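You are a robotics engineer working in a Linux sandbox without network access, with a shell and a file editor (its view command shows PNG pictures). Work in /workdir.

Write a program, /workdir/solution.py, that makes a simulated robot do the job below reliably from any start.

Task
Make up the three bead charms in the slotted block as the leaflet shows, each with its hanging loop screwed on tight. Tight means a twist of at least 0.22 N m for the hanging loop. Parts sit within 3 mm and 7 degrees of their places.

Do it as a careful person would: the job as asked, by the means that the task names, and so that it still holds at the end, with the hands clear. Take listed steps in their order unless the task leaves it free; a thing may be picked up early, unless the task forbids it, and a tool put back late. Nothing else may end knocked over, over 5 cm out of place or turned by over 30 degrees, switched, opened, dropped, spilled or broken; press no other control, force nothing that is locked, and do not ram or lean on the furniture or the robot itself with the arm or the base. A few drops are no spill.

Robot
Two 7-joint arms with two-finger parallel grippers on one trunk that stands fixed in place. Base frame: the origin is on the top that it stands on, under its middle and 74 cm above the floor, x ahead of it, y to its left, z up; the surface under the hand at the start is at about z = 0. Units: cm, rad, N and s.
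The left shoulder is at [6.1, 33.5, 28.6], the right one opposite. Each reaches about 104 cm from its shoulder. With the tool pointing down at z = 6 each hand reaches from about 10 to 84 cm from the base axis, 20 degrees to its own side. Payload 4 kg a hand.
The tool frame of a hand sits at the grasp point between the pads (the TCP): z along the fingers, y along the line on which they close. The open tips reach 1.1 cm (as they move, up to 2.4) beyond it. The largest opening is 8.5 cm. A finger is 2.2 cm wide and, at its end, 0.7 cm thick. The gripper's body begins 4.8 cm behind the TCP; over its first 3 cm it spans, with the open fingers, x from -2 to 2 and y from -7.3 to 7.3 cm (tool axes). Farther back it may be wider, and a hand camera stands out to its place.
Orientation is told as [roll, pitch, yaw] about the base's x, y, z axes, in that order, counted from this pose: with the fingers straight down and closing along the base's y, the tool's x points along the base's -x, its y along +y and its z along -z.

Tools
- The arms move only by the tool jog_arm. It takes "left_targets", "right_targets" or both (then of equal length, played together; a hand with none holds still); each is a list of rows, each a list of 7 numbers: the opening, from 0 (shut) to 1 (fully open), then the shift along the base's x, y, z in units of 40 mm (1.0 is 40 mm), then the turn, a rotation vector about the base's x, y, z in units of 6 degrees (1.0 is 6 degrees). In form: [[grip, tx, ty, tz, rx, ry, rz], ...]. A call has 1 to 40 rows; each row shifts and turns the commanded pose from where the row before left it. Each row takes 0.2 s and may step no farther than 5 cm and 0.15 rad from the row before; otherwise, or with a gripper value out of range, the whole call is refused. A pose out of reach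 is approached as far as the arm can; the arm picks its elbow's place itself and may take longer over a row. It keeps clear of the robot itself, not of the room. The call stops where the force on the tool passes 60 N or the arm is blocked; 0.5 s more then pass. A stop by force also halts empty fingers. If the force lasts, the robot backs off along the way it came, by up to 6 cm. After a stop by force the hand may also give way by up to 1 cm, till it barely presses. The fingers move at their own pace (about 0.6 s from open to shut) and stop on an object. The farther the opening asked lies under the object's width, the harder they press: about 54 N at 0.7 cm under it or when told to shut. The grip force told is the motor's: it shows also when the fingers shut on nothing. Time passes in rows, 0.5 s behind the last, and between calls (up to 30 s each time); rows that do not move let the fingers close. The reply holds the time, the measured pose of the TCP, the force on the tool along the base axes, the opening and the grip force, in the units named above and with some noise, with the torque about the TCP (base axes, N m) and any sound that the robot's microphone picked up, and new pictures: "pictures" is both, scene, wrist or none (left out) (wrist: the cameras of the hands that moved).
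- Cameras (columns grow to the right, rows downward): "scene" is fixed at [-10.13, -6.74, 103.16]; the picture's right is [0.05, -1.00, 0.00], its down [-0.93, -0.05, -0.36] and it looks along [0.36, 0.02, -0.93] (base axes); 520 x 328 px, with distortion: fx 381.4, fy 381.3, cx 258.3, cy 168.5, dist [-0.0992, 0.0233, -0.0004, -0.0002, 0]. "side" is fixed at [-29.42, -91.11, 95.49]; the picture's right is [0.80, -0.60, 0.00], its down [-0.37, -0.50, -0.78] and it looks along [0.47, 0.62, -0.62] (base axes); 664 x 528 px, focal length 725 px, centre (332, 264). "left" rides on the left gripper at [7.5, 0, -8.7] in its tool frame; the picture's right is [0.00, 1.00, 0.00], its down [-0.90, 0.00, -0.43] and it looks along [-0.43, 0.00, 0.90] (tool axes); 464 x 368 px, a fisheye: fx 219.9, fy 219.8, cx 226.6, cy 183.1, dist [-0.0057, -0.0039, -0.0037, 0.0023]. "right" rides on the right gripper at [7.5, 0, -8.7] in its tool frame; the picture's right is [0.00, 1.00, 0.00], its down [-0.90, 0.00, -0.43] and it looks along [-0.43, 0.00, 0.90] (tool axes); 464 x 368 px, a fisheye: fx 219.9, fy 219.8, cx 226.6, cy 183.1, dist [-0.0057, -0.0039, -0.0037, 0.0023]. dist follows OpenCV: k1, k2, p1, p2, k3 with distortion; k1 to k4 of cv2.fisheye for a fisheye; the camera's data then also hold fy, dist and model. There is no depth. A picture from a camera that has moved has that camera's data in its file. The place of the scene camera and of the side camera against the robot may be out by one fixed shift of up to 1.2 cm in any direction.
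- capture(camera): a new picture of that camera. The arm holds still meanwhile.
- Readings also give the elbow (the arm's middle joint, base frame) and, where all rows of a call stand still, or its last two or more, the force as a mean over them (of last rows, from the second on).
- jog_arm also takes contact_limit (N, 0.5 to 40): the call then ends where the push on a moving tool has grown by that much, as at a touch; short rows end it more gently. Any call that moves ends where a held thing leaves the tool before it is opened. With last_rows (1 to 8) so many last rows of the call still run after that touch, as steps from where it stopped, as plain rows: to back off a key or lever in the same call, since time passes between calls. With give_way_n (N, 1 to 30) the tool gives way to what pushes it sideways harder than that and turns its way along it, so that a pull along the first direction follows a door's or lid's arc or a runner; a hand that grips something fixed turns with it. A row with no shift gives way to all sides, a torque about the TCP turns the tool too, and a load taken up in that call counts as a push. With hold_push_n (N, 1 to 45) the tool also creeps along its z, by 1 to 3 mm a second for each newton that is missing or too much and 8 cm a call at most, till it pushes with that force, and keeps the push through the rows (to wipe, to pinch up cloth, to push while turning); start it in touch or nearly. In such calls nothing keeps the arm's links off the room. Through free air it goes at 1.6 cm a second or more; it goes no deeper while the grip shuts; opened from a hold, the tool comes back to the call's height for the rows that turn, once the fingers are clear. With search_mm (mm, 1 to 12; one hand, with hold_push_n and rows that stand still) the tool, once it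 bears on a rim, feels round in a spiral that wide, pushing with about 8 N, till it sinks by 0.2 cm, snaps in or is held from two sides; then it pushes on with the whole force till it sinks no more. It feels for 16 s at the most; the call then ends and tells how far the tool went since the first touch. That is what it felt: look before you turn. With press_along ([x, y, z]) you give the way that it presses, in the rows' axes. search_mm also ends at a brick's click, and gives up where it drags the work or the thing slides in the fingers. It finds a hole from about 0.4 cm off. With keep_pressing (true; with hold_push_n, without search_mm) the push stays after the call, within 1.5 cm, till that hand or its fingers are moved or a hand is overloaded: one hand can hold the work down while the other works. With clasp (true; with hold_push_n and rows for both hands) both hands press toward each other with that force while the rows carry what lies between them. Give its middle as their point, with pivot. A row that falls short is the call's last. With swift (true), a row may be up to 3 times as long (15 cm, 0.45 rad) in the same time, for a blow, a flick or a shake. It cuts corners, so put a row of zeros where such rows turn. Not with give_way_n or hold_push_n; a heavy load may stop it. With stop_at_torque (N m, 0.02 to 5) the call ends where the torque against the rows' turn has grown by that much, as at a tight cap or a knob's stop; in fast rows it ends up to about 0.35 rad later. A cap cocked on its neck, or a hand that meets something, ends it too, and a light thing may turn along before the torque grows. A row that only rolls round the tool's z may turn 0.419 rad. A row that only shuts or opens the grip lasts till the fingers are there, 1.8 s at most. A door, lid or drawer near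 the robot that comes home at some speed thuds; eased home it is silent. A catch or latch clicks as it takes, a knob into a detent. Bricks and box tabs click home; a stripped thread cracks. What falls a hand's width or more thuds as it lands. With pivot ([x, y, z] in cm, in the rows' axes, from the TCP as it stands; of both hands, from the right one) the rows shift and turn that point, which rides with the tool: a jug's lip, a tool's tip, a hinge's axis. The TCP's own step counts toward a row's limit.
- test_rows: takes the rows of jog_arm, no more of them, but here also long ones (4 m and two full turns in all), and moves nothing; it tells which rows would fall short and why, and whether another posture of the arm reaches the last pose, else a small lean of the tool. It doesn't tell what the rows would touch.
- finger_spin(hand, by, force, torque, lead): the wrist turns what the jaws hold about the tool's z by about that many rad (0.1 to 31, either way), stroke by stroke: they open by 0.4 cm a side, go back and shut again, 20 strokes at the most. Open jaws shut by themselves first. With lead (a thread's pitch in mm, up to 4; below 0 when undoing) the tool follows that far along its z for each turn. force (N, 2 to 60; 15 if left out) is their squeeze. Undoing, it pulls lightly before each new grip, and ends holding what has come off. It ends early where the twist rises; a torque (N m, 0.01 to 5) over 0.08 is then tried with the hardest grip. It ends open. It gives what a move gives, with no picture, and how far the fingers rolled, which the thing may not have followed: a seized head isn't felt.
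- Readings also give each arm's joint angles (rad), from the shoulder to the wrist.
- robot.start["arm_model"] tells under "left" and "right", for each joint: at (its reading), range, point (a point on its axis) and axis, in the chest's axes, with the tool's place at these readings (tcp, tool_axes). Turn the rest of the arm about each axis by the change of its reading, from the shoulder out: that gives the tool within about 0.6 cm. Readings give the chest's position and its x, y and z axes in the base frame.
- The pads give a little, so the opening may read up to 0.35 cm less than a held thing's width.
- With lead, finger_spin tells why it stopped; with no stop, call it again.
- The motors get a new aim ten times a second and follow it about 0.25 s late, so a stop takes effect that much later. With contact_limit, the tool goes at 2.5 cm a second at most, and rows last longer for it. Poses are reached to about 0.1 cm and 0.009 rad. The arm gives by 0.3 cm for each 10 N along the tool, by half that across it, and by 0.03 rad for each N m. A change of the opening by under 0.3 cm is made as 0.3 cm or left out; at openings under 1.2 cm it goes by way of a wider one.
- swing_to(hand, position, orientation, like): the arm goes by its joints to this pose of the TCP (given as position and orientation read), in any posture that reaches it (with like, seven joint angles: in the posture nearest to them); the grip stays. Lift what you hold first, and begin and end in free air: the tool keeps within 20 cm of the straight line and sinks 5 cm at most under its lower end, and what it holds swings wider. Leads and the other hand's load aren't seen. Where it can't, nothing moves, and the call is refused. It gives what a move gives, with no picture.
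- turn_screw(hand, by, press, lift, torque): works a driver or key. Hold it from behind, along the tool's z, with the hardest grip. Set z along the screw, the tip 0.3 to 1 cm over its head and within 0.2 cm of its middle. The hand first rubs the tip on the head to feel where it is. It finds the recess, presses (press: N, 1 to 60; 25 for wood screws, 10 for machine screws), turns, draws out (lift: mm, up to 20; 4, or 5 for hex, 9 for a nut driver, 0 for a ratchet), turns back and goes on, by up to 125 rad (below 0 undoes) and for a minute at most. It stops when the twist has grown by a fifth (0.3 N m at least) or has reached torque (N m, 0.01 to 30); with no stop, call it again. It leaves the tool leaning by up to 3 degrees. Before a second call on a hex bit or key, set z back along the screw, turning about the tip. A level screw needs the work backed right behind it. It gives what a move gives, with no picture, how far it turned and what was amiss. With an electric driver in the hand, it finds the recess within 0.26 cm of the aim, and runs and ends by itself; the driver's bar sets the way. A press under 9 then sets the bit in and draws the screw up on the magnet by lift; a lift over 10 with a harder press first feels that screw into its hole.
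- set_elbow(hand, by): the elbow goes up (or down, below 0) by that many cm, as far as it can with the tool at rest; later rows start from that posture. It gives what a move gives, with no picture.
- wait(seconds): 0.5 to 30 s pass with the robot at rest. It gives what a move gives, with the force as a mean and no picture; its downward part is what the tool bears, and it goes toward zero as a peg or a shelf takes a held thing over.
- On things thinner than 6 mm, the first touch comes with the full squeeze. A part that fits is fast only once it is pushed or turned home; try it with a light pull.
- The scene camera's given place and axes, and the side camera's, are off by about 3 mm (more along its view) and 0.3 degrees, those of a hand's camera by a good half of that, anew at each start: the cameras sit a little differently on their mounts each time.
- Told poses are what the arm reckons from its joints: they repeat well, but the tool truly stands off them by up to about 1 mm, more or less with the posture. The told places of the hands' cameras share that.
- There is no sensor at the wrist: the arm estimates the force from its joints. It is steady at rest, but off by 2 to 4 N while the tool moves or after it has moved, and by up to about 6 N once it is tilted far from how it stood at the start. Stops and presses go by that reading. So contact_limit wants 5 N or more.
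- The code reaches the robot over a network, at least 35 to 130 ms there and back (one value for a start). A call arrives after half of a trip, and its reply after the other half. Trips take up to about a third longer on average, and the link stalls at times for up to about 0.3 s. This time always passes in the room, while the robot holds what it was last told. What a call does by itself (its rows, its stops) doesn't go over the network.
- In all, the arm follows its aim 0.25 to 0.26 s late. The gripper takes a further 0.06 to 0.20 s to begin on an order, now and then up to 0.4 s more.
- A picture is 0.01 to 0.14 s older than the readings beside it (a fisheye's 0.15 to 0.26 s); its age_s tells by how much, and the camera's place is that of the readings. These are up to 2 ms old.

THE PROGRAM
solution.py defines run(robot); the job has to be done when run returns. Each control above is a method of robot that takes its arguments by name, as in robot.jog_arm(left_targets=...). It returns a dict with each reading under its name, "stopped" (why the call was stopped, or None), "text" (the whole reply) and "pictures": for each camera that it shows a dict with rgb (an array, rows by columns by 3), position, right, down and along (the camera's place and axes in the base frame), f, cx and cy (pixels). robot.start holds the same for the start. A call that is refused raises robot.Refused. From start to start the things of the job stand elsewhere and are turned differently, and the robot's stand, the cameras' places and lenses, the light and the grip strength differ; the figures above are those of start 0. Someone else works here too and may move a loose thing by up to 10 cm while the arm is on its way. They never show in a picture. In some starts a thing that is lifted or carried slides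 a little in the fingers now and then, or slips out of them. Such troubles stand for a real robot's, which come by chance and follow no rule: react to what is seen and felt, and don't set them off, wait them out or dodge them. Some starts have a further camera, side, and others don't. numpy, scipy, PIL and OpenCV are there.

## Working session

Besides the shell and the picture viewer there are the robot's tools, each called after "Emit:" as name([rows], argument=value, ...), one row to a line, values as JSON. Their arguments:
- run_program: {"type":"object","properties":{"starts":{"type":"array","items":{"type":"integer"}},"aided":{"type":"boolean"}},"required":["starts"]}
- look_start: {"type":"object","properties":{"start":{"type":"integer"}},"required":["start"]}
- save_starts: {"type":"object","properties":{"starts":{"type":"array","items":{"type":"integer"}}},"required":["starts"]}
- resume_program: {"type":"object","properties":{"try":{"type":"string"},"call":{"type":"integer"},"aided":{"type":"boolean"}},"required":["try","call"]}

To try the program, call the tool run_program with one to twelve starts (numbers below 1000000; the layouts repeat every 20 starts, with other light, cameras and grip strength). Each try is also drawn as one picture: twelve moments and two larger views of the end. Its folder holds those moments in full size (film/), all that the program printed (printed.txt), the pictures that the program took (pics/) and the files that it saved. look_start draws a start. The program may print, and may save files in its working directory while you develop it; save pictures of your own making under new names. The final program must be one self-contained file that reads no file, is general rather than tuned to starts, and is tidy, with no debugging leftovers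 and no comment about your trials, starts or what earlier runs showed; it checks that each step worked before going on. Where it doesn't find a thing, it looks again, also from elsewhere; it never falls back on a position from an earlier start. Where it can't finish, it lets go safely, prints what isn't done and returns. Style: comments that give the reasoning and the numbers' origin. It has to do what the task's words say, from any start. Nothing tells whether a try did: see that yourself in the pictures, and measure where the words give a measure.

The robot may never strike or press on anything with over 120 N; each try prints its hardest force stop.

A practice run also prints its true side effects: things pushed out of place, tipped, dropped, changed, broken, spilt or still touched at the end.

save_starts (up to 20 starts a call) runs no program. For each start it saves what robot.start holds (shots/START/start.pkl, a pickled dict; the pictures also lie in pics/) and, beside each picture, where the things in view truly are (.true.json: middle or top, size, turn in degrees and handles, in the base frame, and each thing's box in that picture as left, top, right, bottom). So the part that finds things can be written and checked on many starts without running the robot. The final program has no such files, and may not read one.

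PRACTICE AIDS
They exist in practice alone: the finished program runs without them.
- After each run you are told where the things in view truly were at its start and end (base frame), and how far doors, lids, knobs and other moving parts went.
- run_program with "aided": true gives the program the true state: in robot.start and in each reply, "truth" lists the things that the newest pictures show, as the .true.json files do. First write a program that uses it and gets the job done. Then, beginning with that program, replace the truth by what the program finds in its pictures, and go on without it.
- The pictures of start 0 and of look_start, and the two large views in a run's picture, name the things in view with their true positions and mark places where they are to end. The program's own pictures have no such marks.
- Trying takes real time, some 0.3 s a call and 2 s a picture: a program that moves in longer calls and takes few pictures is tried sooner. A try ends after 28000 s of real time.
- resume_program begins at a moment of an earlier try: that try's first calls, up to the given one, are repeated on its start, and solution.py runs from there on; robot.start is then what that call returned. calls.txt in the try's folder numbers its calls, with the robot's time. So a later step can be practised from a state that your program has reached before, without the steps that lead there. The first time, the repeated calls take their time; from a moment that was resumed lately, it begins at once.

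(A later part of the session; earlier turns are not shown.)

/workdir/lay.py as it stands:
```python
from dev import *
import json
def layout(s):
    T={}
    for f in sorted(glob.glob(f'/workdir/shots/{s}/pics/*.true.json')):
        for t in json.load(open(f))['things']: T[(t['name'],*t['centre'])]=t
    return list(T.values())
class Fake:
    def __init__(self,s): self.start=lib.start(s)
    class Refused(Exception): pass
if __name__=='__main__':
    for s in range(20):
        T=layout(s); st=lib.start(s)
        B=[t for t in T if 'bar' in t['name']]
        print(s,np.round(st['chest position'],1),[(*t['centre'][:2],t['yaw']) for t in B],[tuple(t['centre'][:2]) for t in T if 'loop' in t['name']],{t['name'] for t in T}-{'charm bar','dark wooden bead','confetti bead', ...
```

```bash
cd /workdir; cat src/65_fetch.py
```

```text
# ---------------------------------------------------------------- finding and fetching loose parts

Found = namedtuple('Found', 'arm pose ground')
# Where the pads are to meet a part, how far under that the fingers may go, and how wide it is there.
Hold = namedtuple('Hold', 'point drop width yaws to_turn', defaults=[False])
Grip = namedtuple('Grip', 'hold hand opening')


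def pinch(point, drop, width, yaw, pitch, aside=0.0):
    """The hand's pose that has a point between its pads, `aside` from their middle, and no finger
    corner more than `drop` under it; and how far the pads then reach past the point."""
    axes, sine = tool_axes(yaw, pitch), np.sin(np.radians(pitch))
    depth = min(0.8, (drop - 1.1 * abs(sine) - aside * sine) / np.sqrt(1 - sine ** 2))
    return Pose(point - axes @ (aside, 0, finger_reach(width) - depth), axes), depth


def finger_room(ground, grip):
    """How far the open fingers come down from anything but the part."""
    across, tip = grip.opening / 2 + np.array([0, 0.5, 1.0]), finger_reach(grip.opening)
    return ground.room(points_of(grip.hand, box((-1.1, -0.4, 0.4, 1.1), np.r_[across, -across], (tip, tip - 1.2)))).min()


def either_way(yaw, play):
    """The yaws within `play` of a line."""
    return [yaw + half + off for half in (0, 180) for off in range(-play, play + 1, 5)]


def lying(axis):
    """A part that is tilted by over 70 degrees lies on its side."""
    return axis if abs(axis[2]) > 0.35 else turn(Z, heading(axis)) @ X


def tilt_of(name, axes):
    """How far a part is from standing upright. A bead may stand on either end."""
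    tilt = angle_between(axes[:, 2], Z)
    return tilt if name == 'loop' else min(tilt, 180 - tilt)


class Fetcher(Bench):
    """Finds loose parts wherever they lie, and gets them into the hand the right way up."""
    PITCHES = range(-33, 34, 3)     # for picking up; the camera allows no more
    RESTS = range(-33, 58, 3)       # for putting down on bare table

    def __init__(self, robot):
        super().__init__(robot)
        self.rails = None       # the pose that the last bar was taken from
        self.hint = None        # where the wanted part was last put down or lost
        self.failed = []        # the hand's poses at grips that missed the wanted part
        self.swept = False      # whether it has been pushed clear since the last grip

    def own_arm(self, name):
        return self.left if name in ('bar', 'loop') else self.right

    def arm_for(self, name, place):
        """The part's own arm, unless that would have to reach over to the other arm's base."""
        own = self.own_arm(name)
        return own if name == 'bar' or own.sign * place[1] > -12 else self.other(own)

    # ---- finding

    def is_loose_place(self, at, name=None):
        """Whether a part can lie at a place: not under the robot or on the leaflet. The white labels
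        would pass for spacers, and the block's wood for a dark bead."""
        x, y, _ = points_of(inverse(self.block), at)
        if name == 'dark' and -3.5 < x < 2.5 and abs(y) < 10.5:
            return False
        return (at[0] > 8 and not (x > 10.5 and -46 < y < 6) and x < 36
                and all(apart((x, y), place) > 1.2 for place, _, _ in MARKS[:3]))

    def stations(self, name):
        """Places to look down at: where the part was last, its tray, and then the whole table."""
        # The outermost bar comes first: the hand slants most for slot 1, and to the leaflet's side.
        tray = self.block.at + {'bar': (1, 30, 0), 'loop': (-5, 26, 0)}.get(name, (-1, -25, 0))
        first = [tray] if self.hint is None else [self.hint, tray]
        table = [self.block.at + (x, y, 0) for x in (-11, 2, 20) for y in range(-56, 57, 16)]
        return first + sorted(filter(self.is_loose_place, table), key=lambda place: apart(place, first[0]))

    def misses_at(self, place):
        return [pose for pose in self.failed if apart(points_of(pose, (0, 0, 1.8)), place) < 2.0]

    def find(self, name):
        """Looks over the table twice; the second time from nearer, and again at places where grips have missed."""
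        for height, misses in ((24, 3), (18, 6)):
            for station in self.stations(name):
                wide = self.view_down(self.arm_for(name, station), station, height)
                if wide is None:
                    continue
                if name in ('bar', 'loop'):
                    guesses = spot_brass(wide, station, 14)[name == 'loop']
                else:
                    guesses = [level(*seen.at) for seen in spot_beads(wide, station, 14) if seen.name == name]
                examine = {'bar': self.examine_bar, 'loop': self.examine_loop}.get(name, partial(self.examine_bead, name))
                for guess in sorted(guesses, key=lambda guess: apart(guess.at, station)):
                    if self.is_loose_place(guess.at, name) and len(self.misses_at(guess.at)) < misses:
                        found = examine(self.arm_for(name, guess.at), wide, guess)
                        if found:
                            return found
        raise Trouble('it was not found')

    def examine_bar(self, arm, wide, guess):
        view = self.view_aslant(arm, points_of(guess, (0, 0, 3)), wide.camera.at)
        if view is None:
            return None
        bar, quality, _ = fit_bar([wide, view], guess)
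        # A stray bar has to wait till there is room for it on the rails.
        if quality < 0.7 or not (self.rails or is_on_rails(bar)):
            return None
        return Found(arm, bar, Ground(view, BAR_SHAPE, bar, self.block))

    def examine_loop(self, arm, wide, guess):
        above = self.view_down(arm, guess.at, 15)
        aslant = above and self.view_aslant(arm, guess.at, above.camera.at)
        if aslant is None:
            return None
        loop, quality, _ = fit_loop([above, aslant], on_sight_line(wide, guess, 1.0))
        if quality < 0.75 or not -0.2 < loop.at[2] < 4:
            return None
        ground, axis = Ground(above, LOOP_SHAPE, loop, self.block), loop.axes[:, 2]
        return Found(arm, loop if axis[2] > 0.99 else pointing(loop.at, lying(axis)), ground)

    def examine_bead(self, name, arm, wide, guess):
        bead, view = PARTS[name], self.view_down(arm, guess.at, 15)
        seen = [seen.at for seen in spot_beads(view, guess.at, 2.5) if seen.name == name] if view else []
        if not seen or not self.is_loose_place(seen[0], name):
            return None
        # From straight above it does not matter whether the bead is on the table or in its tray.
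        rough = level(*seen[0][:2], 0.3 + bead.height / 2)
        middle, roundness = find_outline(view, rough, bead)
        if name == 'spacer' and roundness < 0.15:       # spacers give 0.22 or more; white corners and strips have gaps
            return None
        doubt = 0.0
        if name == 'dark' and roundness < 0.1:
            # On wood a dark bead merges with its shadow: its colour places it, and its hole has to prove it.
            middle, doubt = rough.at, 0.35
        hole, contrast = find_hole(view, level(*middle[:2], 0.3 + bead.height), bead, 0.6)
        # A bead that is tilted by less than 20 degrees falls back on its flat end.
        upright = contrast > 0.3 + doubt / 2 and apart(hole, middle) < 0.13 + 0.06 * bead.height + doubt
        if upright:
            middle = hole if doubt else (hole + middle) / 2
        ground = Ground(view, [drum(bead.width / 2, 0, 0)], level(*middle[:2], rough.at[2]), self.block)
        if upright:
            return Found(arm, level(*middle), ground)
        middle = np.r_[middle[:2], ground.floor + 0.48 * bead.width]
        axis, likeness = self.hole_axis(arm, view, middle, bead)
        return Found(arm, pointing(middle, lying(axis)), ground) if likeness > 0.25 + 0.7 * doubt else None

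    def hole_axis(self, arm, view, middle, bead):
        """Looks at a toppled bead from where its hole seems to be, and from other sides, till a view
        leaves no doubt. Returns the hole's direction, and how much like a mouth it has looked."""
        axes, bearings = hole_directions(), list(range(0, 360, 45))
        scores = [mouths(view, middle, bead, axes)]
        while True:
            best = np.sum(np.power(scores, 4), axis=0).argmax()     # one good view counts for more than many poor ones
            likeness = max(score[best] for score in scores)
            if not bearings or likeness > (1.0 if bead is BIG else 0.7):
                return axes[best], likeness
            bearing = min(bearings, key=lambda bearing: abs(wrap(bearing - heading(axes[best]))))
            bearings.remove(bearing)
            view = self.view_from(arm, middle, turn(Z, bearing) @ (13, 0, 11))
            if view:
                scores.append(mouths(view, middle, bead, axes))

    def free_spot(self, arm, area):
        """The barest place within 6 cm of an area's middle."""
        view = self.view_down(arm, area, 19)
        if view is None:
            raise Trouble('there is no room to put it down')
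        return min((area + y * Y for y in range(-6, 7, 2)),
                   key=lambda spot: unevenness(view, sheet(level(*spot), 3.5, 3.5, 6)) + 0.01 * apart(spot, area))

    # ---- gripping

    def grip_effort(self, found, grip):
        """The effort of a grip, which grows as the open fingers run short of room, and with grips
        like it that have missed."""
        yaw, pitch, _ = tool_angles(grip.hand.axes)
        cramped = np.interp(finger_room(found.ground, grip), (-2, 0, 0.3), (1000, 30, 0))
        alike = sum(abs(wrap(tool_angles(miss.axes)[0] - yaw, 180)) < 25 for miss in self.misses_at(grip.hold.point))
        return self.effort(found.arm, grip.hand, grip.opening) + abs(pitch) + cramped + 100 * alike

    def grips(self, found, hold):
        """For each yaw the least tilted grips that will do, with their efforts. A tilt takes the wrist
        away from the shoulder, or the hand away from a charm. To stand a part up, the hand starts at
        -21 degrees, which leaves 12 of the 90 for the part to fall by itself."""
        at, width = partial(pinch, hold.point, hold.drop, hold.width), max(hold.width, LOOP.width)
        # The place of a toppled part is less well known, so the jaws open wider if they can.
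        plays = (1.5, 0.7) if hold.to_turn else (0.9, 0.6)
        for yaw in hold.yaws:
            # A tilted hand holds near the pads' lower corner, unless it is to tilt the other way later.
            tilts = ((pitch, 0.0 if hold.to_turn and abs(pitch) < 25 else -0.5 * np.sign(pitch))
                     for pitch in sorted(self.PITCHES, key=lambda pitch: abs(pitch + 21 * hold.to_turn)))
            tilts = (tilt for tilt in tilts if self.effort(found.arm, at(yaw, *tilt)[0], width + plays[1]) < np.inf)
            for (pitch, usual), play in itertools.product(itertools.islice(tilts, 3), plays):
                for aside in (usual, -0.65, 0.65):      # beside a rim, the pads' edge has to do
                    hand, depth = at(yaw, pitch, aside)
                    if depth > 0.15:
                        grip = Grip(hold, hand, width + play)
                        yield self.grip_effort(found, grip) + 25 * abs(aside - usual) + 15 * (play < plays[0]), grip

    def hover(self, arm, hand, opening):
        """Opens the jaws, and brings them over a grip."""
        arm.jaws(opening)
        over = shifted(hand, Z * max(1.5, LOOSE_TOP - tip_height(hand, opening)))
        self.travel(arm, over)
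        arm.settle(over)

    def lift(self, arm, hand, part, narrowest, widest):
        """Shuts the jaws at a grip and lifts the part, if it is as wide as it should be."""
        opening = arm.asked
        arm.settle(hand)
        if not narrowest < arm.jaws(0) < widest:
            self.failed.append(hand)
            arm.jaws(opening)
            raise Setback('the jaws did not get it')
        held = chain(inverse(arm.pose), part)
        arm.held = Pose(held.at - Y * held.at[1] * (np.linalg.norm(held.at) < 4), held.axes)     # the jaws centre it
        arm.rise(4)

    def choose_grip(self, found, name, part):
        """The easiest grip for a bead or loop at the pose `part`, or None if there is none."""
        size, floor, upright = PARTS[name], found.ground.floor, tilt_of(name, part.axes) < 1
        point, along = at_height(part, floor + 0.7).at, heading(part.axes[:, 2])
        holds = [Hold(point, point[2] - floor - 0.15, size.width, range(0, 360, 10), not upright)]
        if name == 'loop' and not upright:
            # Across the barrel, or from end to end where that is the only way to get it out.
            holds = [holds[0]._replace(yaws=either_way(along, 15)),
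                     Hold(point + 0.7 * turn(Z, along) @ X, holds[0].drop, 2.7, either_way(along + 90, 10))]
        elif name == 'loop' and found.arm is self.left:
            # A loop is held by the faces of its ring, which the jaws turn square to them.
            ring = heading(part.axes[:, 0])
            hold = Hold(part.at + RING_MIDDLE * Z, 0.5, RING_THICKNESS, either_way(ring, 30))
            grip = easiest((effort + 0.7 * abs(wrap(tool_angles(grip.hand.axes)[0] - ring, 180)), grip)
                           for effort, grip in self.grips(found, hold))
            if grip and finger_room(found.ground, grip) > -0.5:     # these fingers stay over a rim
                return grip

        def tilt_left(hand):
            return min(tilt_of(name, tool_axes(0, rest) @ hand.axes.T @ part.axes) for rest in self.RESTS)

        return easiest((effort + (0 if upright else 2 * tilt_left(grip.hand)), grip)
                       for hold in holds for effort, grip in self.grips(found, hold) if effort < np.inf)

    def fetch(self, name):
        """Gets a bead or loop into its own arm's hand, upright. One that lies on its side or
        awkwardly is put down on bare table first."""
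        found, size = self.find(name), PARTS[name]
        arm, floor, upright = found.arm, found.ground.floor, tilt_of(name, found.pose.axes) < 1
        part = Pose(np.r_[found.pose.at[:2], floor + (size.height if upright else size.width) / 2], found.pose.axes)
        grip = self.choose_grip(found, name, part)
        if not self.swept and (grip is None or (size is not BIG and finger_room(found.ground, grip) < -0.5)):
            self.sweep_clear(found, size)
            raise Setback('it has to be pushed clear first')
        self.swept = False
        if grip is None:
            self.failed += [level(*part.at[:2], -1.8)] * 3
            raise Setback('it lies out of reach')
        self.hover(arm, grip.hand, grip.opening)
        # The finger tips feel for the floor beside the part. If they meet something higher, that is
        # a rim, unless other grips have missed too: then the part may lie on it.
        arm.feel(shifted(grip.hand, -(tip_height(grip.hand, grip.opening) + 0.3) * Z), step=0.3)
        touched = tip_height(arm.pose, grip.opening) - floor
        higher = touched * Z * (touched < 0.6 or len(self.misses_at(part.at)) in (2, 5))
        if touched > grip.hold.point[2] + higher[2] - floor - 0.15:
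            self.failed.append(grip.hand)
            raise Setback('something is in the way of the fingers')
        hand, width = at_height(shifted(grip.hand, higher), arm.pose.at[2] + 0.1), grip.hold.width
        if width == RING_THICKNESS:
            self.lift(arm, hand, level(*part.at + higher, tool_angles(hand.axes)[0]), 0.25, 0.6)
            return
        self.lift(arm, hand, shifted(part, higher), (width if upright else size.height) - 0.35, width + 0.3)
        if not upright or name == 'loop' or arm is not self.right:
            raise Setback('it has to be put down upright and within reach')

    def sweep_clear(self, found, size):
        """Pushes a part to where it has more room, with the shut fingers just over whatever is behind it."""
        arm, ground, options = found.arm, found.ground, []
        for way in range(0, 360, 15):
            lane = level(*found.pose.at[:2], ground.floor + 0.2, way)
            rooms = np.minimum(ground.room(points_of(lane, np.outer([1, 2, 3], X))), 2.5)
            for yaw, pitch in itertools.product((way - 90, way + 90), self.PITCHES):
                hand, _ = pinch(points_of(lane, -(size.width / 2 + 1.0) * X), 0.0, 0.0, yaw, pitch)
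                effort = max(self.effort(arm, shifted(hand, far * lane.axes[:, 0]), 0.0) for far in (0, 3))
                options.append((abs(pitch) + effort - 50 * rooms.sum(), (hand, 3 * lane.axes[:, 0])))
        self.swept, choice = True, easiest(options)
        if choice:
            hand, stroke = choice
            self.hover(arm, hand, 0.1)
            if not arm.feel(hand, limit=6, step=0.2):
                arm.rise(0.2)
            arm.feel(shifted(arm.pose, stroke), limit=6)
            self.hint = found.pose.at + stroke

    def put_down(self, arm, name):
        """Puts the held bead or loop on bare table, as near to upright as the hand can turn it. Both arms
        reach the front of the block; beside the leaflet is far enough out for a hand to tilt all the way."""
        held, opening, (x, y, _) = arm.held, arm.opening + 1.0, self.block.at

        def options(spot):
            for pitch in self.RESTS:
                tilt = tilt_of(name, tool_axes(0, pitch) @ held.axes)
                for axes in (tool_axes(yaw, pitch) for yaw in range(0, 360, 15)):
                    hand = Pose(spot + 0.7 * Z - axes @ held.at, axes)
                    # It falls back from 16 degrees. The wrist has to pass the shoulder's height on its way.
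                    yield 4 * tilt + 100 * (tilt > 16) + max(self.effort(arm, shifted(hand, z * Z), opening) for z in (0, 10)), hand

        area = np.array([max(15.0, x - 13), np.clip(y, -3, 3), 0])
        if arm is self.own_arm(name) and min(effort for effort, _ in options(area)) > 40:
            area = np.array([55.0, y + (22 if arm is self.left else -58), 0])
        spot = self.free_spot(arm, area)
        hand = easiest(options(spot))
        if hand is None:
            raise Trouble('there is no room to put it down')
        self.travel(arm, shifted(hand, 4 * Z))
        self.let_go(arm, shifted(hand, -0.6 * Z), opening)
        self.hint = spot

    def let_go(self, arm, lowest, opening):
        """Lowers what is held till it rests, and leaves it there."""
        arm.feel(lowest, limit=6, step=0.2)
        arm.jaws(opening)
        arm.rise(4)

    # ---- bars

    def fetch_bar(self, grasp):
        """Takes a bar off the rails, with the hand at `grasp` in the bar's frame. A stray bar leaves
        no room for a slanting hand, so it is laid on the rails first."""
        found = self.find('bar')
        arm, bar = found.arm, pointing(np.r_[found.pose.at[:2], RAIL_Z], found.pose.axes[:, 2] * (1, 1, 0))
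        hand = chain(bar, grasp)
        # Half a cm of the hand's boxes is air here: with the jaws nearly shut its links are drawn in.
        if not (is_on_rails(found.pose) and arm.reaches(hand) and self.clearance(arm, hand, 1.6) > -0.5
                and len(self.misses_at(points_of(bar, (0, 0, 5)))) < 2):
            self.fetch_stray_bar(found)
            raise Setback('it has to be laid on the rails')
        arm.jaws(1.6)
        self.travel(arm, shifted(hand, 4 * Z))
        bar, quality, _ = fit_shape([arm.look()], BAR_SHAPE, bar, (0, 0, 4), (0, 0.5, 0.5, 5, 0, 0))
        if quality < 0.7:
            raise Setback('it is no longer there')
        hand = chain(bar, grasp)
        arm.settle(shifted(hand, 1.8 * Z))
        if not arm.feel(hand):
            self.failed.append(hand)
            raise Setback('something is in the way of the fingers')
        self.rails = bar
        self.lift(arm, hand, bar, 0.22, 0.55)

    def fetch_stray_bar(self, found):
        """Takes a bar by the edges of its paddle, in a way that also lets the hand get to the rails."""
        arm, bar = found.arm, found.pose
        along = heading(bar.axes[:, 2])
        grips = self.grips(found, Hold(points_of(bar, (0, 0, 1.2)), 0.55, 2.2, either_way(along, 0))) if self.rails else ()
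        grip = easiest((effort + self.effort(arm, chain(self.rails, chain(inverse(bar), grip.hand)), grip.opening), grip)
                       for effort, grip in grips)
        if grip is None:
            self.failed += [level(*bar.at[:2], -1.8)] * 3
            raise Setback('it lies out of reach')
        self.hover(arm, grip.hand, grip.opening)
        arm.feel(grip.hand, step=0.2)
        self.lift(arm, at_height(grip.hand, arm.pose.at[2] + 0.08), bar, 1.7, 2.5)

    def lay_bar(self, arm):
        hand = chain(self.rails, inverse(arm.held))
        self.travel(arm, shifted(hand, 5 * Z))
        self.let_go(arm, hand, arm.opening + 1.0)
        self.hint = points_of(self.rails, (0, 0, 3))


def is_on_rails(bar):
    return all(abs(z - RAIL_Z) < 0.45 for z in points_of(bar, [(0, 0, 1), (0, 0, 8)])[:, 2])
```

```bash
cd /workdir; cat src/70_job.py src/90_dev.py; cat ex/stress.py
```

```text
# ---------------------------------------------------------------- the job

# Where to try for a hole that the rod's tip has missed: two rings round the first aim, and then
# as far as the slot lets a bar lean.
PATTERN = ([np.zeros(3)] + [turn(Z, bearing + 90 * ring) @ X * 0.22 * ring for ring in (1, 2) for bearing in range(0, 360, 60)]
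           + [0.66 * X, -0.66 * X])


class Job(Fetcher):
    TRIES = 20      # for one part; setting a toppled one upright takes up to three

    # ---- bars

    def bar_grasp(self, slot):
        """The hand's pose in a bar's frame. The hand is 45 degrees off the rod, so that it leans as
        much one way over the lying bar as the other way over the standing one. For a slot near the
        shoulder it is also swung round the rod, which takes the wrist away from the shoulder."""
        for swing in range(0, 41, 2):
            # The lower finger must clear the tray's floor, so a swung hand holds the rod nearer its tips.
            room = RAIL_Z - TRAY_FLOOR - 0.3 - 1.5 * np.sin(np.radians(swing))
            depth = finger_reach(0) + 1.1 - room / np.cos(np.radians(swing)) / np.sqrt(0.5)
            axes = tool_axes(swing, -45)
            grasp = Pose(5.0 * Z - depth * axes[:, 2], axes)
            if self.left.reaches(chain(self.seat(self.left, slot), grasp)):
                return grasp
        raise Trouble('its slot is out of reach')

    def stand_bar(self, slot, name):
        arm, seat, depth = self.left, self.seat(self.left, slot), BLOCK_TOP - SLOT_FLOOR
        self.fetch_bar(self.bar_grasp(slot))
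        hand = chain(seat, inverse(arm.held))
        with self.falling_into(arm, seat):
            self.travel(arm, shifted(hand, (depth + 2) * Z))
            self.check_hold(arm, name)
            # The paddle's tapered end finds the slot's length by itself, but its width only from 0.1 cm off.
            offsets = np.outer([0, -1, 1, -2, 2, -3, 3], 0.15 * seat.axes[:, 0])
            if not self.probe(arm, shifted(hand, depth * Z), offsets):
                raise Astray('it did not go into the slot')
            arm.feel(Pose(np.r_[arm.pose.at[:2], hand.at[2] + 0.05], hand.axes), step=0.12)
            if apart(arm.pose.at, hand.at) > 0.08:      # a bar stays as askew as it is left
                arm.feel(Pose(np.r_[hand.at[:2], arm.pose.at[2]], hand.axes), step=0.1)
        arm.jaws(2.0)
        arm.go(shifted(arm.pose, -4 * arm.pose.axes[:, 2]))
        if find_rod(arm.look(), seat, self.stack_top(slot) + 0.3) is None:
            raise Astray('it does not stand in the slot')
        self.charms[slot].append(name)

    def probe(self, arm, over, offsets):
        """Feels for a hole at one offset after another. Returns whether the held part has sunk in at one."""
        for offset in offsets:
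            arm.settle(shifted(over, offset + Z * min(0.9, arm.pose.at[2] + 0.4 - over.at[2])))
            if arm.feel(shifted(over, offset - 1.2 * Z), limit=6, step=0.14):
                return True
        return False

    @contextlib.contextmanager
    def falling_into(self, arm, seat):
        """A part that slips out right over its place may well land in it: the step's own check will tell."""
        try:
            yield
        except Slipped:
            if apart(points_of(arm.pose, (0, 0, 1.8)), seat.at) > 2.5:
                raise

    def check_hold(self, arm, name):
        """Looks whether a bar or bead still sits in the fingers as it was taken. Returns the view."""
        view, pose = arm.look(), chain(arm.pose, arm.held)
        if name == 'bar':
            fitted, quality, _ = fit_shape([view], BAR_SHAPE, pose, (0, 0, 5), (0.2, 0.2, 0.5, 0, 4, 0))
            seen, expected, good = fitted.at, pose.at, quality > 0.6
        else:
            top = chain(pose, level(0, 0, PARTS[name].height / 2))
            seen, contrast = find_hole(view, top, PARTS[name], 0.7)
            expected, good = top.at, contrast > 0.25
        sight = expected - view.camera.at       # one view tells little along this line
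        if not good or np.linalg.norm(np.cross(seen - expected, sight)) > 0.3 * np.linalg.norm(sight):
            raise Setback('it has slid in the fingers')
        return view

    # ---- beads and loops

    def over_rod(self, arm, slot, name, low, yaws):
        """The hand's pose that has the held part's underside at the rod's tip, turned so that the
        hand can take it down to height `low` past the other charms."""
        seat, options = self.seat(arm, slot), []
        for yaw in yaws:
            hand = chain(level(*seat.at[:2], ROD_TIP + PARTS[name].height / 2, yaw), inverse(arm.held))
            options.append((max(self.effort(arm, shifted(hand, z * Z), arm.opening + 1, slot) for z in (low - ROD_TIP, 0, 2)), hand))
        hand = easiest(options)
        if hand is None:
            raise Setback('as it is held, the hand cannot get it to the rod')
        return hand

    def thread_bead(self, slot, name):
        arm, bead, seat = self.right, PARTS[name], self.seat(self.right, slot)
        self.fetch(name)
        over = self.over_rod(arm, slot, name, self.stack_top(slot), range(0, 360, 10))
        # The lowest beads slide the last bit by themselves: the gripper's body, 4.8 cm behind the TCP, is over the rod.
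        down = at_height(shifted(over, (self.stack_top(slot) + 0.1 - ROD_TIP) * Z), ROD_TIP - 4.6)
        # From a little beyond the rod, the camera sees the bead's place past the hand.
        beyond = shifted(over, 2 * Z - 2.5 * over.axes[:, 0] * (1, 1, 0))
        self.travel(arm, beyond)
        before = self.check_hold(arm, name)
        lean = find_rod(before, seat, self.stack_top(slot) + 0.3)
        if lean is None:
            raise Astray('the rod is not to be seen')
        with self.falling_into(arm, seat):
            if not self.probe(arm, over, lean + PATTERN):
                raise Astray('the rod did not go into its hole')
            arm.feel(down, step=0.4)
        arm.jaws(bead.width + 0.9)
        arm.go(shifted(over, 2 * Z), beyond)
        place = np.r_[seat.at[:2], self.stack_top(slot) + bead.height / 2]
        if change(before, arm.look(), place, 0.35 * bead.width) < 0.14:      # a bead makes 0.18 or more, shadows 0.1
            raise Astray('it is not on the rod')
        self.charms[slot].append(name)

    def add_loop(self, slot, name):
        arm, seat = self.left, self.seat(self.left, slot)
        self.fetch(name)
        ring = heading(seat.axes[:, 1])         # in the paddle's plane, as the leaflet shows; the thread has whole turns
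        over = self.over_rod(arm, slot, name, ROD_TIP - 0.5, (ring, ring + 180))
        with self.falling_into(arm, seat):
            self.travel(arm, shifted(over, 1.5 * Z))
            for offset in PATTERN:
                arm.settle(shifted(over, offset + Z * min(0.9, arm.pose.at[2] - over.at[2])))
                arm.feel(shifted(over, offset - 1.2 * Z), limit=6, step=0.1)
                # The loop has taken if a light pull brings the charm along; the slot is three times as deep.
                rest, before = arm.pose, arm.look()
                arm.rise(0.6)
                if has_risen(before, arm.look(), np.r_[seat.at[:2], self.stack_top(slot) - BIG.height / 2]):
                    break
            else:
                raise Astray('it did not take on the rod')
            arm.feel(Pose(np.r_[over.at[:2], rest.at[2]], rest.axes), limit=6, step=0.15)
        arm.jaws(2.6)
        self.screw_loop(slot, ring)
        self.leave_upright(slot, ring)
        self.charms[slot].append(name)

    def screw_loop(self, slot, ring):
        """Turns the loop home by its ring, half a turn to a grip. The hand only rolls: faster rolls,
        or shifts while it holds on, would swing the elbow and lean the bar."""
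        arm = self.left
        place = np.r_[self.seat(arm, slot).at[:2], ROD_TIP + 3.6]       # the finger tips are 0.2 cm over the barrel
        easy = arm.easy_yaw(place)
        yaw, turned = easy + 10 + wrap(ring - easy - 10, 180), 0.0
        arm.rise(3)
        arm.go(Pose(place + 3 * Z, tool_axes(easy + wrap(tool_angles(arm.pose.axes)[0] - easy) / 2)),
               Pose(place + 3 * Z, tool_axes(yaw)))
        arm.settle(Pose(place, tool_axes(yaw)))
        while turned < THREAD_TURN + 200:
            shut, slack, twists = arm.jaws(0), arm.twist, [0.0]
            if shut < 0.25:
                raise Astray('it is not on the rod')
            if shut > 0.7:
                raise Trouble('its ring cannot be gripped')
            while yaw > easy - 77:
                # The last 30 degrees go in steps of 3, so that the twist stays far from stripping the thread.
                rolled = arm.roll(-max(3, min(yaw - easy + 80, THREAD_TURN - 30 - turned)), 10, stop_at_torque=0.6)
                yaw, turned = yaw + rolled, turned - rolled
                # One reading of the twist is good to 0.1 N m only. At about 0.45 N m, twice what is
                # asked, the ring begins to prise the jaws apart; that and the readings have to agree.
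                twists.append(arm.twist - slack)
                prised = arm.opening - shut
                if (prised > 0.08 and max(twists[-3:]) > TIGHT + 0.08) or min(twists[-2:]) > TIGHT + 0.35:
                    return
                if prised > 0.25:
                    raise Trouble('its ring slips in the jaws')
            arm.jaws(2.6)
            yaw += arm.roll(180, 12, sink=THREAD_LEAD / 2)
        raise Trouble('it does not come tight')

    def leave_upright(self, slot, ring):
        """Lets go of a finished charm. It may fall aside in its slot's play; shutting the jaws on
        its ring then brings it back."""
        arm = self.left
        arm.roll(9, 9, sink=0.1)        # undoes the wind-up in the pads, and sets the paddle down
        rest, loop = arm.pose, level(*self.seat(arm, slot).at[:2], LOOP_HOME, ring)
        for _ in range(3):
            arm.jaws(2.6)
            arm.rise(3)
            seen, quality, _ = fit_shape([arm.look()], LOOP_SHAPE, loop, (0, 0, 0), (0, 0.5, 0, 0, 0, 0))
            if quality < 0.3 or apart(seen.at, loop.at) < 0.25:
                return
            arm.go(rest, step=1.0)
            arm.jaws(0)
        arm.jaws(2.6)
        arm.rise(3)

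    # ---- the whole

    def add_part(self, slot, name):
        """Does one step of one charm, beginning again after each setback."""
        step = {'bar': self.stand_bar, 'loop': self.add_loop}.get(name, self.thread_bead)
        self.hint, self.failed, setback = None, [], None
        for _ in range(self.TRIES):
            try:
                if isinstance(setback, Astray):
                    self.follow_block()
                return step(slot, name)
            except (Setback, self.robot.Refused) as failure:
                setback = failure
            finally:
                self.clear_hands(name)
        raise Trouble(setback)

    def clear_hands(self, name):
        """Leaves both hands empty, open and over the loose parts, whatever they were in the middle of."""
        for arm in (self.left, self.right):
            for _ in range(3):
                try:
                    if arm.held:
                        self.lay_bar(arm) if name == 'bar' else self.put_down(arm, name)
                    if arm.asked == 0:
                        self.hint = points_of(arm.pose, (0, 0, 1.8))
                        arm.jaws(arm.opening + 2)
                    if tip_height(arm.pose, arm.opening) < LOOSE_TOP:
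                        arm.rise(LOOSE_TOP)
                    break
                except (Setback, self.robot.Refused):
                    continue

    def run(self):
        """Returns what has been left undone."""
        undone = {}
        try:
            self.make_ready()
            self.find_block()
        except (Setback, Trouble, self.robot.Refused) as trouble:
            return [f'all three charms, as {trouble}']
        for done, step in enumerate(STEPS):
            for slot, name in enumerate(step):
                if len(self.charms[slot]) == done:
                    try:
                        self.add_part(slot, name)
                    except Trouble as trouble:
                        undone[slot] = f'charm {slot + 1} from its part {done + 1} ({name}) on, as {trouble}'
        for arm in (self.left, self.right):
            with contextlib.suppress(Setback, self.robot.Refused):
                self.park(arm)
        return list(undone.values())


def run(robot):
    for what in Job(robot).run():
        print('Not done:', what)


import pickle, sys, time, traceback
np.set_printoptions(suppress=True, precision=2, linewidth=200)
LOG=open('log.txt','w'); NV=[0]; T0=time.time(); NOW=[0]; TRUTH=[None]; EVENTS=[]; LIMIT=[3600]
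def _f(a):
    if isinstance(a,Pose): return f'<{a.at.round(2)} z{a.axes[:,2].round(2).tolist()} h{heading(a.axes[:,1])-90:.0f}>'
    if isinstance(a,(float,np.floating)): return f'{a:.2f}'
    return str(a)
def note(*a): print(f'[{NOW[0]:.0f}s v{NV[0]-1}]',*map(_f,a),file=LOG,flush=True)
def where(n=3): return '/'.join([f.name for f in traceback.extract_stack()[:-2] if f.name not in('run','<module>','_run_code','_run_module_as_main','add_part','<genexpr>','wrapped','take','_run')][-n:])
def state(arm): return f'{arm.side[0]} {arm.pose.at.round(2)} {tool_angles(arm.pose.axes).round()} q{arm.joints.round().astype(int)} F{arm.force} o{arm.opening}'
_take=Arm.take
def take(self,reply):
    NOW[0]=reply.get('time_s',0); TRUTH[0]=reply.get('truth') or TRUTH[0]
    if NOW[0]>LIMIT[0]: LIMIT[0]=1e9; raise RuntimeError('dev time cap')
    self.joints=np.degrees(reply[self.side+'_joint angles']); self.force=np.array(reply[self.side+'_ft_force'])
    try: return _take(self,reply)
    finally:
        extra=[l for l in reply.get('text','').split('\n') if l and not l.startswith(('time_s','left_','right_','chest','truth','left joints','right joints','stops so far'))]
        if extra and reply is not self.robot.start:
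            text=' | '.join(extra).replace("the force on the tool changed by as much as was asked; the commanded pose now lies on the row's line, as far along as the tool got",'CONTACT')
            note('   !',where(3),state(self),text[:260])
            if 'CONTACT' not in text and 'torque' not in text: EVENTS.append(f'{NOW[0]:.0f}s {text[:70]}')
        track(self,reply)
def track(arm,reply):
    t=reply.get('truth')
    if not arm.held or not t: arm.tracked=None; return
    def local(x): return points_of(inverse(arm.pose),np.array(x['centre'],float))
    old=getattr(arm,'tracked',None)
    c=[x for x in t if not old or x['name']==old[0]]
    if old and 'loop' in old[0]: c=[x for x in c if np.linalg.norm(local(x))<5]
    if not c: return
    x=min(c,key=lambda x:np.linalg.norm(local(x)-(old[1] if old else (0,0,1.8))))
    d=local(x)
    if not old:
        if np.linalg.norm(d-(0,0,1.8))<4.5: arm.tracked=(x['name'],d)
    elif np.linalg.norm(d-old[1])>0.25:
        note('   SLID',x['name'],d-old[1],'tilt',x['tilt'],'yaw',x['yaw'],'at',x['centre'],state(arm)); arm.tracked=(x['name'],d) if np.linalg.norm(d)<6 else None
Arm.take=take
class Spy:
    def __init__(self,robot): self._r=robot
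    def __getattr__(self,k): return getattr(self._r,k)
    def capture(self,**k):
        r=self._r.capture(**k); self.last=r; TRUTH[0]=r.get('truth'); return r
    def swing_to(self,**k):
        try: return self._r.swing_to(**k)
        except self._r.Refused as e: note('   SWING REFUSED',np.round(k['position'],1),np.degrees(k['orientation']).round(),str(e)[:200]); EVENTS.append('swing refused'); raise
    def jog_arm(self,**k):
        try: return self._r.jog_arm(**k)
        except self._r.Refused as e: note('   JOG REFUSED',where(),str(e)[:200]); EVENTS.append('jog refused'); raise
_look=Arm.look
def look(self):
    v=_look(self); p=self.robot.last['pictures'][self.side]; v.truth=TRUTH[0]; v.n=NV[0]; NV[0]+=1
    who=where(4).split('/')
    pickle.dump(dict(pic={k:p[k] for k in('rgb','f','fy','cx','cy','dist')},hand=tuple(v.hand),open=self.opening,mount=tuple(self.mount),white=self.white,truth=v.truth,side=self.side,who=who,block=self.block and tuple(self.block),extra=dict(held=self.held and tuple(self.held))),open(f'v{v.n:03d}.pkl','wb'))
    note('look','/'.join(who),state(self))
    return v
Arm.look=look
def _init(self,*a):
    Exception.__init__(self,*a); note('!!!',type(self).__name__,where(3),*a); EVENTS.append(f'{NOW[0]:.0f}s {type(self).__name__} {STEP[0]}: {a[0]}')
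Setback.__init__=Trouble.__init__=_init; STEP=['']
KIND={'bar':'bar','dark':'dark','spacer':'spacer','loop':'loop'}
def nearest(name,at):
    t=[x for x in TRUTH[0] or [] if KIND.get(name,'confetti') in x['name']]
    return min(t,key=lambda x:np.linalg.norm(np.array(x['centre'])-at)) if t else None
def versus(name,pose):
    c=points_of(pose,(0,0,{'bar':5.5,'loop':0.7}.get(name,0))); t=nearest(name,c)
    return f"true-est {np.array(t['centre'])-c} tilt {t['tilt']} yaw {t['yaw']}" if t else ''
def spy(owner,name,after=None,before=None):
    f=owner[name] if isinstance(owner,dict) else getattr(owner,name)
    def wrapped(*a,**k):
        if before: before(*a,**k)
        r=f(*a,**k)
        if after: after(r,*a,**k)
        return r
    owner.__setitem__(name,wrapped) if isinstance(owner,dict) else setattr(owner,name,wrapped)
G=globals()
def _step(job,slot,name): STEP[0]=f'{name}{slot+1}'; note('=====',STEP[0],f'{time.time()-T0:.0f}r')
spy(Job,'add_part',before=_step)
spy(Job,'find',lambda r,job,name: note('found',name,r.pose,versus(name,r.pose)))
spy(Job,'calibrate',lambda r,job,arm,b: note('calibrate',arm.side,r,arm.block))
spy(Job,'lift',lambda r,job,arm,*a: note('lifted',state(arm),'held',arm.held,versus(STEP[0][:-1],chain(arm.pose,arm.held))))
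spy(Job,'check_hold',before=lambda job,arm,name: note('hold',versus(name,chain(arm.pose,arm.held))))
spy(G,'find_rod',lambda r,*a: np.any(r) and note('LEAN',r))
spy(Job,'let_go',lambda r,job,arm,*a: note('let go',state(arm)))
spy(Job,'choose_grip',lambda r,job,f,*a: note('grip',r and (tool_angles(r.hand.axes).round(),'open',r.opening,'room',round(float(finger_room(f.ground,r)),2),'floor',f.ground.floor,'w',r.hold.width)))
spy(Job,'hole_axis',lambda r,*a: note('   axis',*r))
spy(Job,'free_spot',lambda r,*a: note('free spot',r))
spy(Arm,'jaws',lambda r,arm,o: o==0 and note('   shut',where(2),r))
spy(Arm,'swing',lambda r,arm,p: (abs(arm.joints[2])>8) and note('   swung',state(arm)))
spy(Arm,'drawn_in',lambda r,arm,p: note('   DRAWN IN',p.at))
spy(Job,'sweep_clear',lambda r,job,f,p: note('SWEPT',state(f.arm)))
spy(G,'adjust',lambda r,s,b,*a: 'follow' in where(2) and note('FOLLOW',len(s[0][1]),r[0].at-b.at,degrees_apart(r[0],b),r[2]))
spy(G,'fit_bar',lambda r,*a: note('   fit_bar',*r))
spy(G,'fit_loop',lambda r,*a: note('   fit_loop',*r))
spy(G,'fit_shape',lambda r,v,s,p,*a: 'fit_loop' not in where(4) and 'fit_bar' not in where(4) and note('   fit',where(1),*r,'moved',r[0].at-p.at))
spy(G,'find_hole',lambda r,v,top,*a: note('   hole',where(1),r[0]-top.at,r[1]))
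spy(G,'change',lambda r,*a: note('   change',where(1),f'{r:.3f}'))
spy(G,'find_outline',lambda r,*a: note('   round',r[1]))
spy(G,'spot_brass',lambda r,*a: note('   brass',[p.at[:2].round(1).tolist() for p in r[0]],[p.at[:2].round(1).tolist() for p in r[1]]))
spy(G,'spot_beads',lambda r,*a: note('   beads',[(s.name,*s.at[:2].round().astype(int).tolist(),round(s.strength,1)) for s in r]))
def _roll(r,arm,d,*a,**k):
    t=[(x['name'][:4],x['centre'],x['yaw'],x['tilt']) for x in TRUTH[0] or [] if apart(x['centre'],arm.pose.at)<2 and ('loop' in x['name'] or 'bar' in x['name'])]
    note(f'   roll {d:.0f} {r:.1f} T{arm.twist}',state(arm),t)
spy(Arm,'roll',_roll)
_run=run
def run(robot):
    try: _run(Spy(robot))
    except Exception: traceback.print_exc(file=LOG); LOG.flush(); print(traceback.format_exc()[-300:])
    print('sim',NOW[0],'real',round(time.time()-T0),'views',NV[0],len(EVENTS),[e[:70] for e in EVENTS[:5]])
LIMIT[0]=3000
def _noscrew(self,slot,ring): self.left.rise(3)
Job.screw_loop=_noscrew; Job.leave_upright=lambda *a: None
_travel=Job.travel; _add=Job.add_part; _jrun=Job.run; OUT=[]
def _stress_travel(self,arm,pose):
    if arm.held and self.todo and 'put_down' not in where(4) and 'lay_bar' not in where(4):
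        share,z,tilt=self.todo.pop(); p=arm.pose.at+share*(pose.at-arm.pose.at); p[2]=max(z,arm.pose.at[2])
        axes=turn(turn(Z,self.rng.uniform(0,360))@X,tilt)@(between(arm.pose,pose,share).axes if share else arm.pose.axes)
        for k in (1,0.5,0):
            q=between(Pose(p,arm.pose.axes if not share else between(arm.pose,pose,share).axes),Pose(p,axes),k)
            if self.effort(arm,q,4)<40: break
        (self.cross if share else lambda a,q: a.go(q))(arm,q)
        note('DROP',STEP[0],p,tilt*k); arm.asked=arm.opening+1.5; arm.held=None; arm.send([[0]*6]); arm.asked=0; arm.send([[0]*6]*3)
        raise Slipped('on purpose')
    return _travel(self,arm,pose)
def _stress_add(self,slot,name):
    self.todo=[[(0,9,20),(0,20,25),(0.4,20,25),(0.7,20,25)][self.rng.integers(4)]] if self.rng.random()<(0.5 if name=='loop' else 0.3) else []
    t=NOW[0]; n=len(EVENTS); was=bool(self.todo)
    try: _add(self,slot,name); ok=''
    except Trouble: ok='FAIL'; raise
    finally:
        if was or len(EVENTS)>n: OUT.append(f'{name}{slot+1}:{len(EVENTS)-n}/{NOW[0]-t:.0f}s{locals().get("ok","X")}')
def _stress_run(self):
    self.todo=[]; self.rng=np.random.default_rng(int(abs(self.robot.start['left_position'][0])*100)+SEED)
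    try: return _jrun(self)
    finally: print(*OUT); EVENTS[:]=[e for e in EVENTS if 'leant' in e or 'force' in e or 'refused' in e]
SEED=0
Job.travel=_stress_travel; Job.add_part=_stress_add; Job.run=_stress_run
```

```bash
cd /workdir; cat ed.py; cat pd.py; cat b2.sh; cat dev.py | head -60; cat ends.py
```

```text
def sub(f,a,b,n=1):
    p='/workdir/src/'+f; s=open(p).read()
    assert s.count(a)>=1,('missing',f,a[:60]); assert n==0 or s.count(a)==n,('count',s.count(a),a[:60])
    open(p,'w').write(s.replace(a,b))
def between(f,a,b,new):
    p='/workdir/src/'+f; s=open(p).read(); i=s.index(a); j=s.index(b,i) if b else len(s)
    open(p,'w').write(s[:i]+new+s[j:])
# best residual tilt at the put-down, for a part that lay on its side and was picked at -21
from lay import *
j=Job(Fake(0))
for bx in (27.7,37.7):
  for by in (-9,1,11):
    j.block=j.left.block=j.right.block=level(bx,by,0); j.charms=[['bar','dark','pink','spacer','blue']]*3; out=[]
    for arm,areas in ((j.left,((53,22),(56,22),(53,12),(50,50))),(j.right,((53,-58),(56,-58),(50,-64)))):
      for x,y in areas:
        hand,_=pinch(np.array([0,0,0.7]),0.55,1.4,0,-21); held=chain(inverse(hand),pointing((0,0,0.7),-X)); best=[]
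        if min(tilt_of('loop',tool_axes(0,p)@held.axes) for p in j.RESTS)>50: held=chain(inverse(hand),pointing((0,0,0.7),X))
        for pitch in j.RESTS:
            tilt=tilt_of('loop',tool_axes(0,pitch)@held.axes)
            if tilt>30: continue
            for yaw in range(0,360,15):
                axes=tool_axes(yaw,pitch); h=Pose(np.array([x,by+y,0.7])-axes@held.at,axes)
                e=max(j.effort(arm,shifted(h,z*Z),2.4) for z in (0,10))
                best.append((4*tilt+100*(tilt>16)+e,round(tilt),yaw,round(e) if e<1e9 else -1))
        out.append(min(best)[1:])
    print(bx,by,*out)
#!/bin/bash
# b2.sh run from-regex count : very compact log
awk "/$2/,0" runs/$1/log.txt | grep -E '=====|DROP|found|let go|!!!|SLID|SWEPT| grip |REFUSED|leant' | grep -v 'on purpose\|put down upright' | sed -E 's/ q\[[^]]*\] F\[[^]]*\]//; s/_stress_add\///; s/(add_loop|thread_bead|stand_bar)\///; s/true-est \[[^]]*\]//; s/array//; s/np.float64//; s/  +/ /g; s/^\[[0-9]+s v([0-9]+)\]/\1/; s/([0-9])\.[0-9]+ /\1 /g; s/\. / /g; s/[()'"'"']//g; s/\[ /[/g' | head -${3:-40} | cut -c1-${4:-100}
# offline access to the program's parts
import glob, pickle, sys, types, numpy as np, cv2
import lib
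from lib import save, grid, gain, pk
S=types.ModuleType('S'); exec(compile(''.join(open(f).read() for f in sorted(glob.glob('/workdir/src/[0-8]*.py'))),'sol','exec'),S.__dict__)
globals().update({k:v for k,v in S.__dict__.items() if not k.startswith('__')})
NOM=Pose(np.array([7.5,0,-8.73]),np.array([[0,1,0],[-.9026,0,-.4305],[-.4305,0,.9026]]).T)
def old(p,mount=NOM,white=(1,1,1)):
    v=View(p,Pose(p['tcp'],p['R']),p.get('open',8.5),mount,white); v.truth=p.get('truth'); return v
def u8(a): return np.clip(a,0,255).astype(np.uint8)
def g3(a): return np.repeat(u8(a)[...,None],3,2)
def things(t,name): return [x for x in t or [] if name in x['name']]
def load(run,n):
    d=sorted(glob.glob(f'/workdir/runs/{run:03d}_*'))[0] if isinstance(run,int) else '/workdir/runs/'+run
    p=pickle.load(open(f'{d}/v{n:03d}.pkl','rb'))
    v=View(p['pic'],Pose(*p['hand']),p['open'],Pose(*p['mount']),p['white']); v.truth=p['truth']; v.who=p['who']; v.side=p['side']; v.block=p['block'] and Pose(*p['block']); v.extra=p.get('extra')
    return v
def crop(v,at,r=40,s=4,g=1.5):
    u=np.round(v.project(np.array(at,float))).astype(int); a=np.pad(u8(v.rgb),((r,r),(r,r),(0,0)))
    u=np.clip(u,0,[463,367])
    return cv2.resize(gain(a[u[1]:u[1]+2*r,u[0]:u[0]+2*r],g),None,fx=s,fy=s,interpolation=cv2.INTER_CUBIC)
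np.set_printoptions(suppress=True,precision=2,linewidth=200)
def views(run): return [load(run,int(f[-7:-4])) for f in sorted(glob.glob(f'/workdir/runs/{run}/v*.pkl'))]
def overlay(v,shape,pose,c=None,col=(0,255,0),r=40,s=4,mask=True,im=None):
    c=pose.at if c is None else c; u0=np.clip(np.round(v.project(c)).astype(int),0,[463,367])
    if im is None:
        im=crop(v,c,r,s)
        if mask:
            m=np.pad(v.clear,r)[u0[1]:u0[1]+2*r,u0[0]:u0[0]+2*r]; m=cv2.resize(m,None,fx=s,fy=s,interpolation=cv2.INTER_NEAREST)
            im[m<.5,2]=np.minimum(255,im[m<.5,2].astype(int)+50)
    for piece in shape:
        u=v.project(points_of(pose,piece))-(u0-r)
        cv2.polylines(im,[np.round((cv2.convexHull(u.astype(np.float32))+.5)*s-.5).astype(np.int32)],True,col,1)
    return im
def held(v): return chain(v.hand,Pose(*v.extra['held']))
# first and last film frame of each try of a run, overlaid: what has moved shows in colour
import sys,glob,numpy as np,cv2
from PIL import Image
from lib import save,grid
ims=[]
for d in [d for r in sys.argv[1:] for d in sorted(glob.glob(f'runs/{r}*'))]:
    f=sorted(glob.glob(d+'/film/*'));
    fr=[np.array(Image.open(x).convert('L')) for x in f]
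    same=[a for a in fr if a.shape==fr[0].shape][:12]
    a,b=same[0],same[-1]; im=np.dstack([a,b,b]); im=cv2.resize(im,(400,int(400*a.shape[0]/a.shape[1])),interpolation=cv2.INTER_AREA)
    cv2.putText(im,d[5:],(4,14),0,.5,(255,255,0),1); ims.append(im)
save('a',grid(ims,4))
```

```bash
cd /workdir; ./b2.sh 031_start10 '===== bar3' 40 | cut -c1-200; echo; ./b2.sh 031_start1 '===== bar3' 30 | cut -c1-200
```

```text
18 ===== bar3 255r
20 found bar <[30 10 2 ] z[1.0, 0.03, 0.0] h2> tilt 90 yaw -88.0
21 DROP bar3 [33 -7 20 ] 25
27 found bar <[30 -13 2.01] z[-0.4, -0.9, -0.16] h-114> tilt 101 yaw 129.0
27 !!! Setback fetch_bar/fetch_stray_bar/lift the jaws did not get it
69 !!! Trouble fetch_bar/find it was not found
69 ===== dark1 835r
71 found dark <[31 -32 1.35] z[0.0, 0.0, 1.0] h0> tilt 0 yaw 160.0
71 grip [180., 0., 0.], open, 2.5, room, 1.44, floor, 0.5, w, 1.6
73 ===== dark2 922r
75 found dark <[26 -37 1.35] z[0.0, 0.0, 1.0] h0> tilt 0 yaw -150.0
75 grip [170., -9., 0.], open, 2.5, room, 1.2, floor, 0.5, w, 1.6
77 ===== pink1 1015r
79 found pink <[26 -27 2.17] z[0.0, 0.0, 1.0] h0> tilt 0 yaw -180.0
79 grip [-130., -12., 0.], open, 3.6, room, 0.28, floor, 0.5, w, 2.7
79 DROP pink1 [28 -18 20 ] 25
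87 found pink <[27 -22 1 ] z[0.77, 0.63, 0.0] h39> tilt 90 yaw 129.0
87 grip [-100., -9., 0.], open, 4.2, room, 0.28, floor, 0.0, w, 2.7
88 let go r [54 -72 6.74] [135 57 -1.] o3.69
90 found pink <[54 -72 1 ] z[-0.44, -0.5, 0.74] h-131> tilt 42 yaw -36.0
90 grip [50., -18., -0.], open, 4.2, room, 7.0, floor, 0.0, w, 2.7
91 let go r [19 -0 6.74] [150 24 -0.] o3.63
93 found pink <[19 -1 2.17] z[0.0, 0.0, 1.0] h0> tilt 0 yaw 63.0
93 grip [-110., 0., 0.], open, 3.6, room, 7.0, floor, 0.0, w, 2.7
95 ===== yellow2 1396r
97 found yellow <[37 -32 2.17] z[0.0, 0.0, 1.0] h0> tilt 0 yaw -130.0
97 grip [-130., 0., 0.], open, 3.6, room, 0.6, floor, 0.5, w, 2.7
99 ===== spacer1 1469r
101 found spacer <[26 -32 0.98] z[0.0, 0.0, 1.0] h0> tilt 0 yaw -60.0
101 grip [180., -12., 0.], open, 3.1, room, 1.88, floor, 0.5, w, 2.2
101 DROP spacer1 [28 -21 20 ] 25
103 found spacer <[28 -22 0.98] z[0.0, 0.0, 1.0] h0> tilt 180 yaw 33.0
103 grip [-80., -3., -0.], open, 3.1, room, -0.2, floor, 0.0, w, 2.2
103 !!! Setback fetch something is in the way of the fingers
105 found spacer <[28 -21 0.98] z[0.0, 0.0, 1.0] h0> tilt 180 yaw 33.0
105 grip [-110., -3., 0.], open, 2.8000000000000003, room, -0.22, floor, 0.0, w, 2.2
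105 !!! Setback fetch/lift the jaws did not get it
107 found spacer <[28 -22 0.98] z[0.0, 0.0, 1.0] h0> tilt 180 yaw 34.0
107 grip [-80., -3., -0.], open, 2.8000000000000003, room, -0.14, floor, 0.0, w, 2.2
109 ===== spacer2 1658r

29 ===== bar3 505r
69 !!! Trouble fetch_bar/find it was not found
69 ===== dark1 864r
71 found dark <[31 -32 1.35] z[0.0, 0.0, 1.0] h0> tilt 0 yaw 160.0
71 grip [180., 0., 0.], open, 2.5, room, 1.4, floor, 0.5, w, 1.6
73 ===== dark2 968r
75 found dark <[26 -37 1.35] z[0.0, 0.0, 1.0] h0> tilt 0 yaw -150.0
75 grip [170., -9., 0.], open, 2.5, room, 1.2, floor, 0.5, w, 1.6
77 ===== pink1 1067r
79 found pink <[26 -27 2.17] z[0.0, 0.0, 1.0] h0> tilt 0 yaw 180.0
79 grip [-140., -9., 0.], open, 3.6, room, 0.3, floor, 0.5, w, 2.7
81 ===== yellow2 1159r
83 found yellow <[37 -32 2.17] z[0.0, 0.0, 1.0] h0> tilt 0 yaw -130.0
83 grip [-130., 0., 0.], open, 3.6, room, 0.58, floor, 0.5, w, 2.7
85 ===== spacer1 1236r
87 found spacer <[26 -32 0.98] z[0.0, 0.0, 1.0] h0> tilt 0 yaw -60.0
87 grip [180., -12., 0.], open, 3.1, room, 1.9, floor, 0.5, w, 2.2
89 ===== spacer2 1331r
91 found spacer <[31 -27 0.98] z[0.0, 0.0, 1.0] h0> tilt 0 yaw -110.0
91 grip [-130., 0., 0.], open, 3.1, room, 0.3, floor, 0.5, w, 2.2
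93 ===== blue1 1415r
95 found blue <[26 -42 2.17] z[0.0, 0.0, 1.0] h0> tilt 0 yaw -140.0
95 grip [130., -9., 0.], open, 3.6, room, 0.3, floor, 0.5, w, 2.7
97 ===== purple2 1495r
99 found purple <[31 -42 2.17] z[0.0, 0.0, 1.0] h0> tilt 0 yaw -90.0
99 grip [120., 0., 0.], open, 3.6, room, 0.3, floor, 0.5, w, 2.7
99 DROP purple2 [31 -20 20 ] 25
101 found purple <[31 -20 1 ] z[-0.35, 0.57, 0.74] h-239> tilt 42 yaw -13.0
101 grip [-90., 0., 0.], open, 4.2, room, -0.2, floor, 0.0, w, 2.7
102 let go r [53 -71 6.63] [135 33 0.] o3.72
```

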